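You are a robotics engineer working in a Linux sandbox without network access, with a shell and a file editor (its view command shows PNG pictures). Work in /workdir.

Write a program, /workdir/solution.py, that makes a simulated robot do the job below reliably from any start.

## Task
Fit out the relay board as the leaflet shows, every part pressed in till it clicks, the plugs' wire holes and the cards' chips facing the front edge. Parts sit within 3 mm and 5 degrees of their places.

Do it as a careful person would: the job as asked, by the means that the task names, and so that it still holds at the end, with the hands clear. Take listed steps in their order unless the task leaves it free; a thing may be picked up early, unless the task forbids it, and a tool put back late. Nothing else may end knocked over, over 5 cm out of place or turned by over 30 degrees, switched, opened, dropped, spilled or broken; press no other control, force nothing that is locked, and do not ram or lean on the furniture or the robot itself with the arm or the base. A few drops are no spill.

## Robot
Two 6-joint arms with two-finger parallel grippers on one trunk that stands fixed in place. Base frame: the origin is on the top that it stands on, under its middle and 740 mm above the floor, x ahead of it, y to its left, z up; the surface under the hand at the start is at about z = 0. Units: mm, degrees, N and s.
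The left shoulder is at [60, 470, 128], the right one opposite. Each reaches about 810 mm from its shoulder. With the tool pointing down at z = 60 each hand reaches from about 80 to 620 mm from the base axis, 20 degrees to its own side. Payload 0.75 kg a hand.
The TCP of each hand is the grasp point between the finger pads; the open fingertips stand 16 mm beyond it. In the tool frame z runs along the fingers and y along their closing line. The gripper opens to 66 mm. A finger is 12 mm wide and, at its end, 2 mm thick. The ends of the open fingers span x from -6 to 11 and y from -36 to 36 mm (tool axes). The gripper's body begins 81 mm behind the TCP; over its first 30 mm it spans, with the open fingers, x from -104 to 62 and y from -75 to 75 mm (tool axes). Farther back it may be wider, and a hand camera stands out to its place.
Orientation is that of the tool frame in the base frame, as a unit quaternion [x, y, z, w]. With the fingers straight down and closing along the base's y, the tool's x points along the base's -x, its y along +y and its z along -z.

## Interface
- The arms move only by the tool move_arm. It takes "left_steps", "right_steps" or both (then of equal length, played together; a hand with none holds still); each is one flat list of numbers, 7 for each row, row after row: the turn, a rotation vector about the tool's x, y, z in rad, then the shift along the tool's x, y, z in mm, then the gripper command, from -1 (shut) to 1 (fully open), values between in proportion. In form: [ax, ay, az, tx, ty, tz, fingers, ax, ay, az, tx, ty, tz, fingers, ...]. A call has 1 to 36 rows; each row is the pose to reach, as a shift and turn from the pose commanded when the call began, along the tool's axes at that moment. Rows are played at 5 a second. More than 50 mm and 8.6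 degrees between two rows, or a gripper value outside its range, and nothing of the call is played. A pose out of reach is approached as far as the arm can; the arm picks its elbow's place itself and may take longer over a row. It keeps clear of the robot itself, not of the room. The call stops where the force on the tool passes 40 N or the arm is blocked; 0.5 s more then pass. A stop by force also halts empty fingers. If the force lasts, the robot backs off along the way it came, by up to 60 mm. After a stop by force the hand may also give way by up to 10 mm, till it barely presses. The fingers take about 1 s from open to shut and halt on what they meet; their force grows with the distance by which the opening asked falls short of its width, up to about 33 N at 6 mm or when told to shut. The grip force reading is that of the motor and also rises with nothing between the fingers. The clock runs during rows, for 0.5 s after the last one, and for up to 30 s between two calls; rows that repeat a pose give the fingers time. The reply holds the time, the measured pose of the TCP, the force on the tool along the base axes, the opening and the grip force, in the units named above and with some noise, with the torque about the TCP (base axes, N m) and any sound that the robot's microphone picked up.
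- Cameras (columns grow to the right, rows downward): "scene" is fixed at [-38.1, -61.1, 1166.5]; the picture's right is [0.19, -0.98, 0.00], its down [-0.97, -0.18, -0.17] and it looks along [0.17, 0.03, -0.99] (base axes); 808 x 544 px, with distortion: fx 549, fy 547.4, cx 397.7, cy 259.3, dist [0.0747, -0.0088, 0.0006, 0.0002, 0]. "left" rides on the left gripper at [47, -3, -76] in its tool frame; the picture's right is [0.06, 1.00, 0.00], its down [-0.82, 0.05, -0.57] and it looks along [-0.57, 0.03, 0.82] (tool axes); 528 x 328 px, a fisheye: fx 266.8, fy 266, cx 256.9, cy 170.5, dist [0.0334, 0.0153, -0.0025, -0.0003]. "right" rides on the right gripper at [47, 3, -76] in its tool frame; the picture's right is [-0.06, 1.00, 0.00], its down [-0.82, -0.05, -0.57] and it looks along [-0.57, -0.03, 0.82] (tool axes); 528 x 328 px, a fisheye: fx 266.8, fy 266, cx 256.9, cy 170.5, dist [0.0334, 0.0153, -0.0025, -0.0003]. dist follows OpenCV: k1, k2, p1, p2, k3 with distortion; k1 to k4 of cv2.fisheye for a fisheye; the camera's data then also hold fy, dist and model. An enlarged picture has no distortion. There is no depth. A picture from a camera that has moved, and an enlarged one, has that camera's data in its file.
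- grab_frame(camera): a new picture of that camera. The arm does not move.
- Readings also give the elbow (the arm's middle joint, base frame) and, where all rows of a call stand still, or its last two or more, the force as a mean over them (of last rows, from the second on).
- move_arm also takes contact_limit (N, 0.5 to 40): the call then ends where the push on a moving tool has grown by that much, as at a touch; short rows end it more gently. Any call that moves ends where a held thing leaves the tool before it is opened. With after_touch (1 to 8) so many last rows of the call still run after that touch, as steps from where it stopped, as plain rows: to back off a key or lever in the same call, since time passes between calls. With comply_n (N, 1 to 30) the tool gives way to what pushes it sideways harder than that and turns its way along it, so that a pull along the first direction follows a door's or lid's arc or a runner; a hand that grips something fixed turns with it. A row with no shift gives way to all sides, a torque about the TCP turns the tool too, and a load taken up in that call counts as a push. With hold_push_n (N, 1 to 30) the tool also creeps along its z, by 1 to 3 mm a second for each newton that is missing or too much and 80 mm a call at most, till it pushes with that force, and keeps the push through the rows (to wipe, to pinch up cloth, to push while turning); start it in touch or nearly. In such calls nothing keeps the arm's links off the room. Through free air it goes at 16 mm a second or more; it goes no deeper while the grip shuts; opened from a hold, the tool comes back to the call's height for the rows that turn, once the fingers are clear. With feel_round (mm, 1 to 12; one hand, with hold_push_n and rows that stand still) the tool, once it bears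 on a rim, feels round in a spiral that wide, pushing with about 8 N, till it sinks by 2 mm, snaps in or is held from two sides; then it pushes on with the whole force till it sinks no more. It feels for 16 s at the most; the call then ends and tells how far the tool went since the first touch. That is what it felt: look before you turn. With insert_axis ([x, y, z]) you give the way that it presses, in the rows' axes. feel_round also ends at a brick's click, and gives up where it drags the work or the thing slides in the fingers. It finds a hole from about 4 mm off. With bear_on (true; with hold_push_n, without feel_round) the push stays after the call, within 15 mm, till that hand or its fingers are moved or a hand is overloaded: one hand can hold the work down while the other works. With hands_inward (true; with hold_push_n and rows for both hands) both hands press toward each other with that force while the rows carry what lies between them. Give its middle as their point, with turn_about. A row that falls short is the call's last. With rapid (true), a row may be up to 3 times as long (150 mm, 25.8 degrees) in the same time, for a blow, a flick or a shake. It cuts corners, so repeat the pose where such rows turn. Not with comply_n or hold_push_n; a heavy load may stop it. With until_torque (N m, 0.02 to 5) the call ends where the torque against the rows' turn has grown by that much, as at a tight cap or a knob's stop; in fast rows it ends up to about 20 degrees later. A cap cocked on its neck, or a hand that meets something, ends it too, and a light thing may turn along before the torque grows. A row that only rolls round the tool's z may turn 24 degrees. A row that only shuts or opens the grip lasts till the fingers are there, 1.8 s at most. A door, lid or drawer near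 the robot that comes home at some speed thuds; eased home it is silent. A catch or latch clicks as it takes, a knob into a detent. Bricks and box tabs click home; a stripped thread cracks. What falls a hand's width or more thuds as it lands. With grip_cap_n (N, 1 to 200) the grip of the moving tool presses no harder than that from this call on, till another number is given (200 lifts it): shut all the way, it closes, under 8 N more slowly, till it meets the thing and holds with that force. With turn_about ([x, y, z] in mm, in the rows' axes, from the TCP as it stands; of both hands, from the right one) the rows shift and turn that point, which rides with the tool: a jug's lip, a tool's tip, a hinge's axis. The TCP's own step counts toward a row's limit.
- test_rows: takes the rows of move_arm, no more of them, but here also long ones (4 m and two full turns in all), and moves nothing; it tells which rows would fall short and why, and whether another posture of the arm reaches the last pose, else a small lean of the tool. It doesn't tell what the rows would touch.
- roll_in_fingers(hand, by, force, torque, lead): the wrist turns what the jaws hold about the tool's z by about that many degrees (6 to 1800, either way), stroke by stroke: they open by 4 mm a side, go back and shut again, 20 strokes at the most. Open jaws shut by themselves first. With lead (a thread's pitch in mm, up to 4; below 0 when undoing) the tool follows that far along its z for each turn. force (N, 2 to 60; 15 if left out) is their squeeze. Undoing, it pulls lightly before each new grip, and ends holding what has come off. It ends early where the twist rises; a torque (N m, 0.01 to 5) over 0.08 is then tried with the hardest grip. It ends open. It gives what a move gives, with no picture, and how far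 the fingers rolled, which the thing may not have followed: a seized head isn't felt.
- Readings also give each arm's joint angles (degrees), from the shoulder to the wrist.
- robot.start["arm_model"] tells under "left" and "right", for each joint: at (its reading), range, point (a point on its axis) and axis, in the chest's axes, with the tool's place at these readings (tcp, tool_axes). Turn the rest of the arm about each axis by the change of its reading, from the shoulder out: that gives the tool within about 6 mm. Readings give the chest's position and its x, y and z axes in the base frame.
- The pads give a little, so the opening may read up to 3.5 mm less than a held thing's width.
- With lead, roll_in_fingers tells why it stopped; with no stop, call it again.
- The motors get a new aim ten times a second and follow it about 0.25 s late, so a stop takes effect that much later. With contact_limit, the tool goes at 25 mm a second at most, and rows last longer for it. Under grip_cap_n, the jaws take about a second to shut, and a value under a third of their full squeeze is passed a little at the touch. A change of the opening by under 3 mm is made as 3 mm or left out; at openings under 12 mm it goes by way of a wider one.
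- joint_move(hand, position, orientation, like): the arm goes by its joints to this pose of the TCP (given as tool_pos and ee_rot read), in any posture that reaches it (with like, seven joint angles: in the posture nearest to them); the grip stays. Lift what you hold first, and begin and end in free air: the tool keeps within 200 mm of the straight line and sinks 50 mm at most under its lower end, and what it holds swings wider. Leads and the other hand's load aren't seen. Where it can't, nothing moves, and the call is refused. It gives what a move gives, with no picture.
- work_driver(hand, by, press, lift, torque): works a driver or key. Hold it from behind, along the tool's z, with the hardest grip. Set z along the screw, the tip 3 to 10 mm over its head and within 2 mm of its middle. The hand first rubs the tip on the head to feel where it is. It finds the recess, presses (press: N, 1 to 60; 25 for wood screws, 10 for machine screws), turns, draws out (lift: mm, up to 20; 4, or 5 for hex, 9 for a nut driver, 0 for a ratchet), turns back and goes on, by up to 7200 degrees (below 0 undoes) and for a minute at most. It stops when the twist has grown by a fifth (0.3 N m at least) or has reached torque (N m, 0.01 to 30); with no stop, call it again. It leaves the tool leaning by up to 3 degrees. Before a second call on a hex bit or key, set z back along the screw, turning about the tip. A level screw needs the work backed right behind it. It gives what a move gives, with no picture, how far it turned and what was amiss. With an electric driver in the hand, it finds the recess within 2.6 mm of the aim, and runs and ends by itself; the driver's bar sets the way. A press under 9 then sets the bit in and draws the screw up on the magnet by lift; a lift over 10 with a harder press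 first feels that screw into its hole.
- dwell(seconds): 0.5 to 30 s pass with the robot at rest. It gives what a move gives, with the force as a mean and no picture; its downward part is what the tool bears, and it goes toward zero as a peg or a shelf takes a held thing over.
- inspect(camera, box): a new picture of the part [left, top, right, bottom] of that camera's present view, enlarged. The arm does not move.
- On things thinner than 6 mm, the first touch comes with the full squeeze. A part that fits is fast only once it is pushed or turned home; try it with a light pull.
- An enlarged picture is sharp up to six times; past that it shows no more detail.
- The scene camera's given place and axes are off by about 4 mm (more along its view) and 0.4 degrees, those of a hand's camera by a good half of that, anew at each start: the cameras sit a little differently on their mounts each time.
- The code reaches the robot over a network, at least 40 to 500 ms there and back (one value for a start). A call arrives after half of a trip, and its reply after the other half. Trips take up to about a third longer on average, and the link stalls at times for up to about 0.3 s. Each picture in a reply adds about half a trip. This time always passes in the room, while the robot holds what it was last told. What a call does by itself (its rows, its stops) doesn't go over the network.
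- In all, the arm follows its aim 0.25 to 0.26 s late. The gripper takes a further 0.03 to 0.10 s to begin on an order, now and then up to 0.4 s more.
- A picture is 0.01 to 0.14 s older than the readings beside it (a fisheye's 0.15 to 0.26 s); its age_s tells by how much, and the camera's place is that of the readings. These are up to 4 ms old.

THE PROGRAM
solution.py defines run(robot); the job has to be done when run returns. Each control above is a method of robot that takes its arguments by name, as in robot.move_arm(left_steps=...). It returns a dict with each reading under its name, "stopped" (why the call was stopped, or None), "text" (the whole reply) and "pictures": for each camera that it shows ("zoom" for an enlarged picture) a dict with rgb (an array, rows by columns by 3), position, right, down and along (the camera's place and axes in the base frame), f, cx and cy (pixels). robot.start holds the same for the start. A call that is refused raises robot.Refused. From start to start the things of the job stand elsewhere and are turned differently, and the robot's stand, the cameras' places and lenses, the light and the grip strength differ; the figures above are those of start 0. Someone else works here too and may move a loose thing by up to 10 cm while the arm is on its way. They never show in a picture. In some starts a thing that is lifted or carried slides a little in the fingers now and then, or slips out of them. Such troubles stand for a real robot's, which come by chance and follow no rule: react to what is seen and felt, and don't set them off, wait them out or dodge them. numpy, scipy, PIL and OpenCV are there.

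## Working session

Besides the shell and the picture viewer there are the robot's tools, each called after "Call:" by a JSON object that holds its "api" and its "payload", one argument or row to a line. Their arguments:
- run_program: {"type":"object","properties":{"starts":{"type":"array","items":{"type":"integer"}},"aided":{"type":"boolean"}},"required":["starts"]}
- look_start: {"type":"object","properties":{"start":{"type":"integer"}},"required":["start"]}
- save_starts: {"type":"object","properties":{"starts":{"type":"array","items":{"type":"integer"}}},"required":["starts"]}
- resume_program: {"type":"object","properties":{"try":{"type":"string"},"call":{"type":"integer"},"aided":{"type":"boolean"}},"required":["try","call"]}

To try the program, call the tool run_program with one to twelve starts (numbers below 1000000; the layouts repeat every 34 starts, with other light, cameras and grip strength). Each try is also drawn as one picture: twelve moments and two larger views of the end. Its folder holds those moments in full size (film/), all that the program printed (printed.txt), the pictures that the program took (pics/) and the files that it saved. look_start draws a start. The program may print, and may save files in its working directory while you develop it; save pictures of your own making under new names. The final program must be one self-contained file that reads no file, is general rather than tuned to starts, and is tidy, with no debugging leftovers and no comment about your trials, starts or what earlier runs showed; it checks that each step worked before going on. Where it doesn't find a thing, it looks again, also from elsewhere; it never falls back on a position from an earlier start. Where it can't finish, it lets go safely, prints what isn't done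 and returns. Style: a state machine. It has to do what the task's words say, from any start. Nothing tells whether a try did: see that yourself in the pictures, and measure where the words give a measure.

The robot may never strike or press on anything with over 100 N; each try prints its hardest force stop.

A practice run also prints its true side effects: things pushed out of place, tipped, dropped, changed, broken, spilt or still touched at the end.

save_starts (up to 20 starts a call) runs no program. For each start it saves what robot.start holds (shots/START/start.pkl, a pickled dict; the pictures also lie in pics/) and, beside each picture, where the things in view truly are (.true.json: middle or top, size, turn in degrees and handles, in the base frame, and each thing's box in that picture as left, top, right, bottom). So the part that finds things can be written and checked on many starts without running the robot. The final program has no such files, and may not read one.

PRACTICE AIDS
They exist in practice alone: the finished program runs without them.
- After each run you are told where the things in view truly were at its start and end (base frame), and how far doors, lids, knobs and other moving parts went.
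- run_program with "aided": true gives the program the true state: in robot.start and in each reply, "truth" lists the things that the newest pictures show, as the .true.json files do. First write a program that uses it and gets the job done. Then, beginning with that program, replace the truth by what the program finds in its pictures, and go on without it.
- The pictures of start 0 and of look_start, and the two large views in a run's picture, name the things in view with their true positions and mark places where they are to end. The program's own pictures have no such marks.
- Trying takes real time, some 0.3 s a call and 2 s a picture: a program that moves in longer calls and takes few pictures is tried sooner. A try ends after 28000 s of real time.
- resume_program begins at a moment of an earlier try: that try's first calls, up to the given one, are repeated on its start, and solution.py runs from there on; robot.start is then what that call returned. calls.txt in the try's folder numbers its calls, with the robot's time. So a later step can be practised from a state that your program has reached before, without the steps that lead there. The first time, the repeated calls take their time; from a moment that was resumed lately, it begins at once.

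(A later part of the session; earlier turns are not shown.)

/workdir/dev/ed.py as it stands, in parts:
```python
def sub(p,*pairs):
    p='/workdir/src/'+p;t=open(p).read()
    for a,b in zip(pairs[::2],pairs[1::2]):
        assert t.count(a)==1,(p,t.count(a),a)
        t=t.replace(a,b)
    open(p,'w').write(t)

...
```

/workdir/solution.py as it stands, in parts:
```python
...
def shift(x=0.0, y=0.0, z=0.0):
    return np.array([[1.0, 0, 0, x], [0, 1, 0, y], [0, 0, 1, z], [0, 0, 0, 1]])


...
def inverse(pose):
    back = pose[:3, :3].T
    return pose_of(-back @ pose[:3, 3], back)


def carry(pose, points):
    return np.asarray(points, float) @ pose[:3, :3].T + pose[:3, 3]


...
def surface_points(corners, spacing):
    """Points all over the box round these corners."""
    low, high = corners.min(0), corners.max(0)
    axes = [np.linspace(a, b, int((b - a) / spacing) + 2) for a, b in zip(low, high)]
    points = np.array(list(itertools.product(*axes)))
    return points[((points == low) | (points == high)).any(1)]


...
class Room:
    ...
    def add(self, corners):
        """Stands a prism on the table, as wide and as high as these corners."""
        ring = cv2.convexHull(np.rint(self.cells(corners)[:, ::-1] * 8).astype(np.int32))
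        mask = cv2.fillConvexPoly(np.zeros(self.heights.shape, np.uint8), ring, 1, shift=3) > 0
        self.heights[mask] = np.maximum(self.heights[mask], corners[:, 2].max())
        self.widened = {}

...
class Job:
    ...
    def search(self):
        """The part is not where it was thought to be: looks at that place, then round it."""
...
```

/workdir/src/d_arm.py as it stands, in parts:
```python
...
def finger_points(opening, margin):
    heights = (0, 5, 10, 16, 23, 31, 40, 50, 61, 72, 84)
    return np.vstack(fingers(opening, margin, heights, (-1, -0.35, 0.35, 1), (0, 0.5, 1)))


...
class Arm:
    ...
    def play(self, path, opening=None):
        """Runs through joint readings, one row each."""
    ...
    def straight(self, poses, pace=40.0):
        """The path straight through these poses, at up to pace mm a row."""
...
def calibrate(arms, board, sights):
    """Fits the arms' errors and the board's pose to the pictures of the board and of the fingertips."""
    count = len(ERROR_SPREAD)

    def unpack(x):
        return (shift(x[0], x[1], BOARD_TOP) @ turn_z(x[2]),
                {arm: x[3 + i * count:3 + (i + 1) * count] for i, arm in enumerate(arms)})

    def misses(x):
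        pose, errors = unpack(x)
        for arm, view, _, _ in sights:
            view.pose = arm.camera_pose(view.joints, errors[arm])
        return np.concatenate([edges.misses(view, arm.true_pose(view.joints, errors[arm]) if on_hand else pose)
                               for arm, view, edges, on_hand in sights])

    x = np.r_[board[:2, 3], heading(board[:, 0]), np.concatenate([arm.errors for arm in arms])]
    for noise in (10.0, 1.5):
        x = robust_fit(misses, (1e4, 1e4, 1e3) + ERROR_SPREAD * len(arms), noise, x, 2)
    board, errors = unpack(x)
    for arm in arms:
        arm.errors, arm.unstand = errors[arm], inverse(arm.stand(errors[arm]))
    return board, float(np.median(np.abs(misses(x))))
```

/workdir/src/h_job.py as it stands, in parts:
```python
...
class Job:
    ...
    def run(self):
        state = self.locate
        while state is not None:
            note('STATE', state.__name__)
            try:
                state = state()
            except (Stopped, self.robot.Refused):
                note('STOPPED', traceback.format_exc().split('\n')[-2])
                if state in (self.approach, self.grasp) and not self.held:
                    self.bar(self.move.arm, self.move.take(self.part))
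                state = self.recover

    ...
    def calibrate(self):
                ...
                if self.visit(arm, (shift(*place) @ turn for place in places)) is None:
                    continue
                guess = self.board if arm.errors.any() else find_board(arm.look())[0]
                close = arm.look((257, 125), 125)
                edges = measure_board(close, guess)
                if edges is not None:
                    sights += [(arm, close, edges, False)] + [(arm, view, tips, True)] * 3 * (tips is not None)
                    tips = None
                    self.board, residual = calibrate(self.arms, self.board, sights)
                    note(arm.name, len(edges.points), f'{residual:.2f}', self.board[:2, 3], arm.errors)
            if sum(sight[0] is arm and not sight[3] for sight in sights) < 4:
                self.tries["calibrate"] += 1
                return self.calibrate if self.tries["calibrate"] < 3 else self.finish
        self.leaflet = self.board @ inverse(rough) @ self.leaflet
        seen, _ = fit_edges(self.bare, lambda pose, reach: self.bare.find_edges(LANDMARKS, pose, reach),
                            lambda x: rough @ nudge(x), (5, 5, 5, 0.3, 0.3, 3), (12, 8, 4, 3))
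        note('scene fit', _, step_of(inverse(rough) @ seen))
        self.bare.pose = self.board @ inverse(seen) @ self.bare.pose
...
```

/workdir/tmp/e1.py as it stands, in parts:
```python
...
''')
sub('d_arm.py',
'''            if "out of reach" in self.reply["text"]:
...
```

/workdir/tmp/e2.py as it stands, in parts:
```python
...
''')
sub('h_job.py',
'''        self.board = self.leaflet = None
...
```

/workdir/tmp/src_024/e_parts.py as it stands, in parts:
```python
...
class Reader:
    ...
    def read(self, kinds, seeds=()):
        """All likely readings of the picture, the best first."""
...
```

```bash
cd /workdir; cat > dev/lint.py <<'E'
import ast,re,collections,builtins
src=open('/workdir/solution.py').read();tree=ast.parse(src)
words=collections.Counter(re.findall(r'[A-Za-z_]\w*',src))
for n in ast.walk(tree):
    if isinstance(n,(ast.FunctionDef,ast.ClassDef)) and words[n.name]<2: print('unused def',n.name)
    if isinstance(n,ast.Import):
        for a in n.names:
            if words[a.asname or a.name]<2: print('unused import',a.name)
    if isinstance(n,ast.ImportFrom):
        for a in n.names:
            if words[a.asname or a.name]<2: print('unused import',a.name)
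top=set()
for n in tree.body:
    if isinstance(n,ast.Assign):
        for x in ast.walk(n):
            if isinstance(x,ast.Name) and isinstance(x.ctx,ast.Store):
                top.add(x.id)
                if words[x.id]<2: print('unused const',x.id)
    elif isinstance(n,(ast.FunctionDef,ast.ClassDef)): top.add(n.name)
    elif isinstance(n,(ast.Import,ast.ImportFrom)): top|={a.asname or a.name for a in n.names}
def funcs(t):
    for n in t.body:
        if isinstance(n,ast.FunctionDef): yield n
        if isinstance(n,ast.ClassDef): yield from funcs(n)
for f in funcs(tree):
    st={x.id for x in ast.walk(f) if isinstance(x,ast.Name) and isinstance(x.ctx,ast.Store)}
    ar={a.arg for x in ast.walk(f) if isinstance(x,ast.arguments) for a in x.args+x.kwonlyargs+[y for y in (x.vararg,x.kwarg) if y]}
    inner={x.name for x in ast.walk(f) if isinstance(x,ast.FunctionDef)}|{x.name for x in ast.walk(f) if isinstance(x,ast.ExceptHandler) and x.name}
    ld={x.id for x in ast.walk(f) if isinstance(x,ast.Name) and isinstance(x.ctx,ast.Load)}
    if (st|ar)-ld-{'_','self'}: print('unused local',f.name,(st|ar)-ld-{'_','self'})
    if ld-st-ar-top-inner-set(dir(builtins)): print('UNDEFINED',f.name,ld-st-ar-top-inner-set(dir(builtins)))
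sa={x.attr for x in ast.walk(tree) if isinstance(x,ast.Attribute) and isinstance(x.ctx,ast.Store)}
la={x.attr for x in ast.walk(tree) if isinstance(x,ast.Attribute) and isinstance(x.ctx,ast.Load)}
print('attrs never read',sa-la)
for i,l in enumerate(src.split('\n'),1):
    if len(l)>124 or re.search(r'note|dump|debug|TODO|start \d|trial|\bopen\(',l) : print(i,len(l),l[:150])
print([ (i,l) for i,l in enumerate(src.split('\n'),1) if '#' in l and '-----' not in l])
E
python dev/lint.py; cat src/e_parts.py
```

```text
unused def __post_init__
unused local calibrate {'residual'}
attrs never read set()
1490 126     return np.vstack([finger_points(round(move.span), 2.5), carry(inverse(move.hold), surface_points(part.kind.corners, 12))])
2008 126         arm.play(arm.straight([move.target @ shift(x, y, max(height, 0) + rise) @ move.hold for rise in (4, 12, 24, 45)], 12))
[(283, '# Its frame lies in the middle of its top face, x toward the rear edge and y to the left.'), (410, 'STIFFNESS = np.array([1.15, 5.0, 5.0, 1.2, 2.0, 0.3])  # N m for each degree that a joint is held off its command'), (775, "# A part's frame lies in the middle of its foot, z toward its top, x toward its back, y along its width.")]
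# ---------------------------------------------------------------- the parts
# A part's frame lies in the middle of its foot, z toward its top, x toward its back, y along its width.

PLAIN, DARK = 0, 1
HUES = {PINK: (-60, 14), RED: (14, 42), ORANGE: (42, 72), YELLOW: (72, 105), GREEN: (140, 215), BLUE: (215, 290)}
SHADE = {colour: index + 2 for index, colour in enumerate(HUES)}
SHADE.update({MINT: SHADE[GREEN], BLACK: DARK, SILVER: PLAIN})
UP, FRONT = np.array([0.0, 0, 1]), np.array([-1.0, 0, 0])


def shades(rgb, detail=1):
    """Sorts pixels into plain, dark and the six hues, with the table as the measure of light and cast.

    Paler spots up to detail pixels wide count as plain."""
    plain = (np.linalg.norm((tint(rgb) - tint(TABLE))[..., :3], axis=-1) < 0.2) & (rgb.min(-1) > 60)
    table = np.median(rgb[plain], axis=0) if plain.mean() > 0.05 else np.array(TABLE)
    red, green, blue = np.moveaxis(np.log(rgb * ((143, 141, 134) / table).astype(np.float32) + 12), -1, 0)
    a, b = (red - green) / math.sqrt(2), (red + green - 2 * blue) / math.sqrt(6)
    hue = (np.degrees(np.arctan2(b, a)) + 60) % 360 - 60
    result = ((red + green + blue) / 3 < math.log(56)).astype(np.uint8)
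    chroma = np.hypot(a, b)
    vivid = chroma > np.maximum(0.65 * cv2.morphologyEx(chroma, cv2.MORPH_CLOSE, np.ones((detail, detail))), 0.19)
    for colour, (low, high) in HUES.items():
        result[vivid & (hue >= low) & (hue < high)] = SHADE[colour]
    return result


@dataclass
class Decal:
    """A patch on a face in which the given share of pixels has not the body's colour."""
    corners: np.ndarray
    normal: np.ndarray
    share: float


def rim(corners, normal):
    """The four creases round a flat rectangle: two ends and the normal of its face each."""
    ring = np.unique(corners, axis=0)[[0, 1, 3, 2]]
    return [(a, b, normal) for a, b in zip(ring, np.roll(ring, -1, 0))]


def block(depth, width, height):
    """A box with a chamfer round its foot."""
    return np.vstack([box(depth - 2, width - 2, (0, 0))[::2], box(depth, width, (1, height))])


@dataclass(eq=False)
class Kind:
    """A sort of part; bite is how far the fingers reach down it, lean how far it tips over to lie.

    grips tells for each axis how unwelcome a grip along it is. Some parts go in straight only if held by_ends."""
    name: str
    solids: list
    bite: float
    decals: list = field(default_factory=list)
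    creases: list = field(default_factory=list)
    keyed: bool = False
    lean: float = 90.0
    grips: tuple = (0.5, 0, 0.5)
    by_ends: bool = False

    def __post_init__(self):
        self.corners = np.vstack([solid.corners for solid in self.solids])
        self.size = np.ptp(self.corners, axis=0)
        self.middle = UP * self.size[2] / 2
        self.shade = SHADE[self.solids[0].colour]
        self.body = np.vstack([solid.corners for solid in self.solids if solid.corners[:, 2].max() > self.middle[2]])
        turns = [np.eye(4), turn_y(self.lean), turn_y(-self.lean)]
        if self.lean == 90:
            turns = turns[:2] + [turn_x(90), turn_x(180), turns[2], turn_x(-90)]
        self.rests = [self.grounded(turn @ shift(*-self.middle)) for turn in turns]
        self.distinct_rests = self.rests if self.keyed else self.rests[:4]

    def grounded(self, pose):
        return shift(z=-carry(pose, self.corners)[:, 2].min()) @ pose

    def edges(self, view, pose, reach):
        if self.shade == PLAIN:
            return view.seek(*view.along(self.creases, pose)[:2], pose, reach)
        return view.find_edges(self.solids, pose, reach)


def relay(name, colour):
    return Kind(name, [Solid(block(21.5, 28.1, 34.1), colour)], 17, [Decal(box(13, 21, (34, 34)), UP, 0.35)])


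def fuse(name, colour):
    solids = [Solid(block(13.1, 16.1, 25.4), colour), Solid(box(10.8, 13.8, (25.4, 26.6)), colour)]
    return Kind(name, solids, 13, [Decal(box(6, 10.5, (26.6, 26.6)), UP, 0.85)])


def plug(name, ways):
    width, places = 7.62 * ways, (np.arange(ways) - (ways - 1) / 2) * 7.62
    disc = np.array([(2.5 * math.cos(a), 2.5 * math.sin(a), 25) for a in np.radians(np.arange(0, 360, 30))])
    screws = [Decal(disc + [1.9, y, 0], UP, 0.9) for y in places]
    holes = [Decal(box((-9, -9), 5.2, (11.2, 19)) + [0, y, 0], FRONT, 0.9) for y in places]
    solids = [Solid(box(17.7, width - 0.3, (9.5, 25)), MINT), Solid(block(12.1, width + 0.1, 9.5), MINT)]
    return Kind(name, solids, 12, screws + holes, keyed=True, by_ends=ways > 3)


def card(name, colour, plug_width):
    solids = [Solid(box(1.55, 47.8, (11.1, 46)), colour), Solid(block(12, plug_width, 11.1), BLACK)]
    chips = [Decal(box((-1, -1), ys, zs), FRONT, share) for ys, zs, share in (
        ((-4, 21), (14, 42), 0.25), ((-20, -7), (26.3, 40.3), 0.92), ((-19, -7.7), (14.5, 20), 0.9))]
    return Kind(name, solids, 20, chips, keyed=True, lean=96.3, grips=(None, 0, 15))


def heat_sink():
    """Its slot runs right through and widens to a funnel at the foot."""
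    fins = [box(24, 1.3, (0, 34)) + [0, y, 0] for y in np.linspace(-14.35, 14.35, 7)]
    solids = [Solid(corners, BLACK) for corners in [box(11.6, 22.6, (0, 34)), box(2, 28, (0, 34))] + fins]
    creases = [crease for fin in fins for side in (-1, 1)
               for crease in rim(fin[fin[:, 0] == 12 * side], -side * FRONT)[::2]]
    mouths = rim(box(5.5, 16.8, (34, 34)), UP) + rim(box(8, 19.2, (0, 0)), -UP)
    return Kind("heat sink", solids, 18, creases=creases + mouths * 2, by_ends=True)


def converter():
    body = box(25.4, 50.8, (0, 19))
    creases = rim(box(17, 36, (19, 19)), UP) + rim(body[body[:, 2] > 0], UP)
    for axis, side in itertools.product((0, 1), (-1, 1)):
        creases += rim(body[body[:, axis] * side > 0], np.eye(3)[axis] * side)
    return Kind("converter", [Solid(body, SILVER)], 8.5, creases=creases)


KINDS = {kind.name: kind for kind in (
    heat_sink(), converter(), relay("orange relay", ORANGE), relay("blue relay", BLUE),
    card("control card", GREEN, 42), card("network card", BLUE, 32),
    fuse("pink fuse", PINK), fuse("green fuse", GREEN), fuse("red fuse", RED), fuse("yellow fuse", YELLOW),
    plug("two-way plug", 2), plug("three-way plug", 3), plug("four-way plug", 4), plug("five-way plug", 5))}
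LETTERING = (11.8, 28.3)


@dataclass(eq=False)
class Part:
    """A part and its pose; score, cover and fit tell how well a picture bears that out."""
    kind: Kind
    pose: np.ndarray
    score: float = 0.0
    cover: float = 0.0
    fit: float = 0.0
    rating: float = 0.0
    fresh: bool = False
    doubted: bool = False
    roomy: bool = False
    socketed: bool = False
    fallen: bool = False

    @property
    def corners(self):
        return carry(self.pose, self.kind.corners)

    @property
    def middle(self):
        return carry(self.pose, self.kind.middle)

    @property
    def upright(self):
        return self.pose[2, 2] > 0.95

    def turned(self, angle):
        return Part(self.kind, shift(*self.middle) @ turn_z(angle) @ shift(*-self.middle) @ self.pose)

    def like(self, other):
        """Whether both are the same part, lying the same way."""
        agree = np.diag(self.pose[:3, :3].T @ other.pose[:3, :3])
        return self.kind is other.kind and agree[2] > 0.9 and (agree[1] if self.kind.keyed else abs(agree[1])) > 0.9


def lettering(rgb, scale):
    """Where a picture with this many pixels to a millimetre shows fine dark print."""
    level = np.log(cv2.GaussianBlur(rgb.max(-1), (0, 0), 0.15 * scale).astype(np.float32) + 12)
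    size = int(3 * scale) | 1
    return cv2.morphologyEx(level, cv2.MORPH_BLACKHAT, np.ones((size, size), np.uint8)) > 0.5


def patches(mask, join):
    """The pixels of each patch of a mask; those less than join pixels apart count as one."""
    count, index = cv2.connectedComponents(cv2.dilate(mask.astype(np.uint8), np.ones((join, join), np.uint8)))
    pixels, owners = np.argwhere(mask), index[mask > 0]
    return [pixels[owners == i] for i in range(1, count)]


class Reader:
    """Tells which part a close picture shows near a place, and how it lies."""
    COARSE = 3
    RAYS = np.array([(math.cos(a), math.sin(a)) for a in np.radians(np.arange(0, 360, 10))])
    SPINS = np.array([turn_z(yaw) for yaw in range(0, 360, 4)])

    def __init__(self, view, place):
        self.view, self.place = view, place
        self.scale = view.scale(place)
        self.clear = view.blind[1::self.COARSE, 1::self.COARSE] == 0
        coarse = cv2.resize(view.rgb, self.clear.shape[::-1], interpolation=cv2.INTER_AREA)
        self.shades = shades(coarse, int(7 * self.scale / self.COARSE) | 1)
        plate = np.zeros_like(view.blind)
        for corners in BASE_PLATES:
            if np.linalg.norm(corners - place, axis=1).min() < 100:
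                view.paint(plate, corners, 1)
        self.clear &= (self.shades != DARK) | (plate[1::self.COARSE, 1::self.COARSE] == 0)

    def blobs(self):
        """The shade and the pixels of each patch of colour, nearest to the place first."""
        aim, scale = self.view.project(self.place), self.scale / self.COARSE
        found = []
        for shade in np.unique(self.shades[self.shades > PLAIN]):
            mask = ((self.shades == shade) & self.clear).astype(np.uint8)
            mask = cv2.morphologyEx(mask, cv2.MORPH_OPEN, np.ones((2, 2), np.uint8), anchor=(0, 0))
            found += [(shade, (pixels[:, ::-1] + 1.5) * self.COARSE - 0.5) for pixels in patches(mask, 5)
                      if len(pixels) > 25 * scale ** 2]
        return sorted(found, key=lambda blob: np.linalg.norm(blob[1] - aim, axis=1).min())

    def guesses(self, kind, shade, pixels):
        """Ways for a part to lie so that its solids of this shade fill the hull of these pixels."""
        corners = np.vstack([solid.corners for solid in kind.solids if SHADE[solid.colour] == shade])
        reach = (pixels @ self.RAYS.T).max(0)
        for rest in kind.distinct_rests:
            points = np.einsum("nij,kj->nki", self.SPINS[:, :3, :3], carry(rest, corners))
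            level = points[0, :, 2].mean()
            wanted = self.view.on_level(reach @ self.RAYS / 18, level)
            places = np.tile(wanted * [1, 1, 0], (len(points), 1))
            for _ in range(3):
                model = (self.view.project(points + places[:, None]) @ self.RAYS.T).max(1)
                places += wanted - self.view.on_level(model @ self.RAYS / 18, level)
            miss = np.abs(model - reach).mean(1) / self.scale
            for i in np.flatnonzero((miss <= np.roll(miss, 1)) & (miss < np.roll(miss, -1))):
                yield miss[i], Part(kind, shift(*places[i]) @ self.SPINS[i] @ rest)

    def converters(self):
        """A converter under each patch of print that has the size of its lettering."""
        kind = KINDS["converter"]
        for pixels in patches(lettering(self.view.rgb, self.scale) & (self.view.blind == 0), int(4 * self.scale)):
            points = self.view.on_level(pixels[:, ::-1], kind.size[2])[:, :2].astype(np.float32)
            (x, y), size, yaw = cv2.minAreaRect(points)
            if np.abs(np.sort(size) - LETTERING).max() < 2.0:
                yield Part(kind, shift(x, y) @ turn_z(yaw + 90 * (size[0] > size[1])))

    def settle(self, part, reaches=(2.0, 0.8, 0.4)):
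        """Shifts and turns the part on the table till its edges fit; reaches are in mm."""
        middle, start = part.middle, part.pose
        part.pose, part.fit = fit_edges(
            self.view, lambda pose, reach: part.kind.edges(self.view, pose, reach),
            lambda x: shift(*(middle + [x[0], x[1], 0])) @ turn_z(x[2]) @ shift(*-middle) @ start,
            (6, 6, 12), [max(int(r * self.scale), 3) for r in reaches])

    def contrasts(self, creases, pose, span=0.5):
        """The step of brightness across each of the creases in sight."""
        points, normals, indices = self.view.along(creases, pose)
        if not len(points):
            return np.zeros(0)
        offsets = np.array([-span, span]) * self.scale
        level = np.log(self.view.across(self.view.project(carry(pose, points)), normals, offsets).mean(2) + 8)
        return np.array([abs(np.median(np.diff(level[indices == i]))) for i in np.unique(indices)])

    def weigh(self, part):
        """Scores the part by the area of the picture that speaks for it, less what speaks against it."""
        view, kind = self.view, part.kind
        creases = np.minimum(self.contrasts(kind.creases, part.pose) / 0.25, 1)
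        if kind.shade == PLAIN:
            part.cover, part.score = 1.0, 1000 + 50 * creases.sum()
            return
        owners = view.owners(kind.solids, part.pose)
        foreign = np.full(owners.shape, 0.04, np.float32)
        eye = carry(inverse(part.pose), view.pose[:3, 3])
        for decal in kind.decals:
            if (eye - decal.corners[0]) @ decal.normal > 0.12 * np.linalg.norm(eye - decal.corners[0]):
                view.paint(foreign, carry(part.pose, decal.corners), decal.share)
        owners, foreign = (a[1::self.COARSE, 1::self.COARSE] for a in (owners, foreign))
        inside = (owners >= 0) & self.clear
        seen, foreign = self.shades[inside], foreign[inside]
        matches = seen == np.array([SHADE[solid.colour] for solid in kind.solids])[owners[inside]]
        odds = np.where(matches, (1 - foreign) / 0.04, foreign / np.where(seen == DARK, 0.08, 0.9))
        part.score = np.log(odds).sum() * (self.COARSE / self.scale) ** 2 / 3.2
        part.score += 15 * (creases - 0.4).sum() + 60 * part.fit
        part.cover = matches[foreign < 0.1].sum() / max((foreign < 0.1).sum(), 1)

    def read(self, kinds, seeds=()):
        """All likely readings of the picture, the best first."""
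        guesses = list(self.converters()) if KINDS["converter"] in kinds else []
        for shade, pixels in self.blobs()[:2]:
            found = [guess for kind in kinds if shade in [SHADE[solid.colour] for solid in kind.solids]
                     for guess in self.guesses(kind, shade, pixels)]
            guesses += [part for miss, part in sorted(found, key=lambda guess: guess[0])[:16] if miss < 4]
        guesses = [part for part in guesses if np.linalg.norm((part.middle - self.place)[:2]) < 25]
        for part in guesses:
            self.weigh(part)
        guesses = sorted(guesses, key=lambda part: -part.score)[:8] + [Part(part.kind, part.pose) for part in seeds]
        for part in guesses:
            self.settle(part)
            self.weigh(part)
        return sorted((part for part in guesses if part.fit > 0.2), key=lambda part: -part.score)


def rate(readings):
    """How far the best of these readings can be trusted: 1 or more is sure."""
    if not readings:
        return 0.0
    best = readings[0]
    margin = best.score - next((other.score for other in readings if not other.like(best)), 0)
    quality = min(best.fit / 0.6, (best.cover - 0.5) / 0.25, 1)
    return max(quality, 0) * min(0.5 + margin / 56, 1)


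def squeezed(kind, hold):
    """A hold once the pads have squared and centred the part."""
    axis = np.abs(hold[:3, 1]).argmax()
    wanted = np.eye(3)[axis] * np.sign(hold[axis, 1])
    result = nudge(np.r_[0, 0, 0, np.degrees(np.cross(hold[:3, 1], wanted))])
    result = shift(*kind.middle) @ result @ shift(*-kind.middle) @ hold
    result[axis, 3] = kind.middle[axis]
    return result


def faces_away(view, kind, hold):
    """Whether a picture of a keyed part in the fingers shows its front where the hold has its back."""
    part, twin = (Part(kind, view.tool @ inverse(hold) @ turn_z(angle)) for angle in (0, 180))
    reader = Reader(view, part.middle)
    reader.weigh(part)
    reader.weigh(twin)
    note('twin', int(part.score - twin.score), round(part.cover, 2), round(twin.cover, 2))
    return twin.cover > 0.8 and twin.score > part.score + 30


def measure_hold(view, kind, hold):
    """The hold that a picture of the part in the fingers shows, and the share of its edges that fit.

    The hold may be as it was thought to be, a little off, or the part may have slid along the fingers."""
    pads = shift(*FINGERTIP * [1, 1, 0.6])
    scale = view.scale(view.tool[:3, 3])

    def attempt(slide, reaches):
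        return fit_edges(view, lambda pose, reach: kind.edges(view, pose, reach),
                         lambda x: view.tool @ pads @ shift(z=slide) @ nudge(x) @ inverse(hold @ pads),
                         (1.5, 0.4, 0.7, 0.5, 3, 0.7), [max(int(reach * scale), 3) for reach in reaches])

    pose, fit = attempt(0, (0.5, 0.3))
    bar = fit + 0.12
    for slide in (0, 3, 6, 9, -3, -7):
        if bar < 1:
            other, other_fit = attempt(slide, (2.0, 1.0, 0.5, 0.3))
            if other_fit > bar:
                pose, fit, bar = other, other_fit, other_fit + 0.08
    return inverse(pose) @ view.tool, fit
```

```bash
cd /workdir/dev; python - <<'E'
from ed import *
sub('d_arm.py','    return board, float(np.median(np.abs(misses(x))))','    return board')
sub('h_job.py','self.board, residual = calibrate(','self.board = calibrate(',
 "f'{residual:.2f}', ","",
 '''    return np.vstack([finger_points(round(move.span), 2.5), carry(inverse(move.hold), surface_points(part.kind.corners, 12))])
''','''    held = carry(inverse(move.hold), surface_points(part.kind.corners, 12))
    return np.vstack([finger_points(round(move.span), 2.5), held])
''',
'''        arm.play(arm.straight([move.target @ shift(x, y, max(height, 0) + rise) @ move.hold for rise in (4, 12, 24, 45)], 12))
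''','''        rises = [move.target @ shift(x, y, max(height, 0) + rise) @ move.hold for rise in (4, 12, 24, 45)]
        arm.play(arm.straight(rises, 12))
''',
'''            except (Stopped, self.robot.Refused):
''','''            except (Stopped, self.robot.Refused, np.linalg.LinAlgError, cv2.error):
''')
E
python build.py; cd ..; python dev/lint.py; python -c "import runpy; runpy.run_path('solution.py'); print('ok')"; cp solution.py tmp/final_025.py
```

```text
unused def __post_init__
attrs never read set()
[(283, '# Its frame lies in the middle of its top face, x toward the rear edge and y to the left.'), (410, 'STIFFNESS = np.array([1.15, 5.0, 5.0, 1.2, 2.0, 0.3])  # N m for each degree that a joint is held off its command'), (775, "# A part's frame lies in the middle of its foot, z toward its top, x toward its back, y along its width.")]
ok
```

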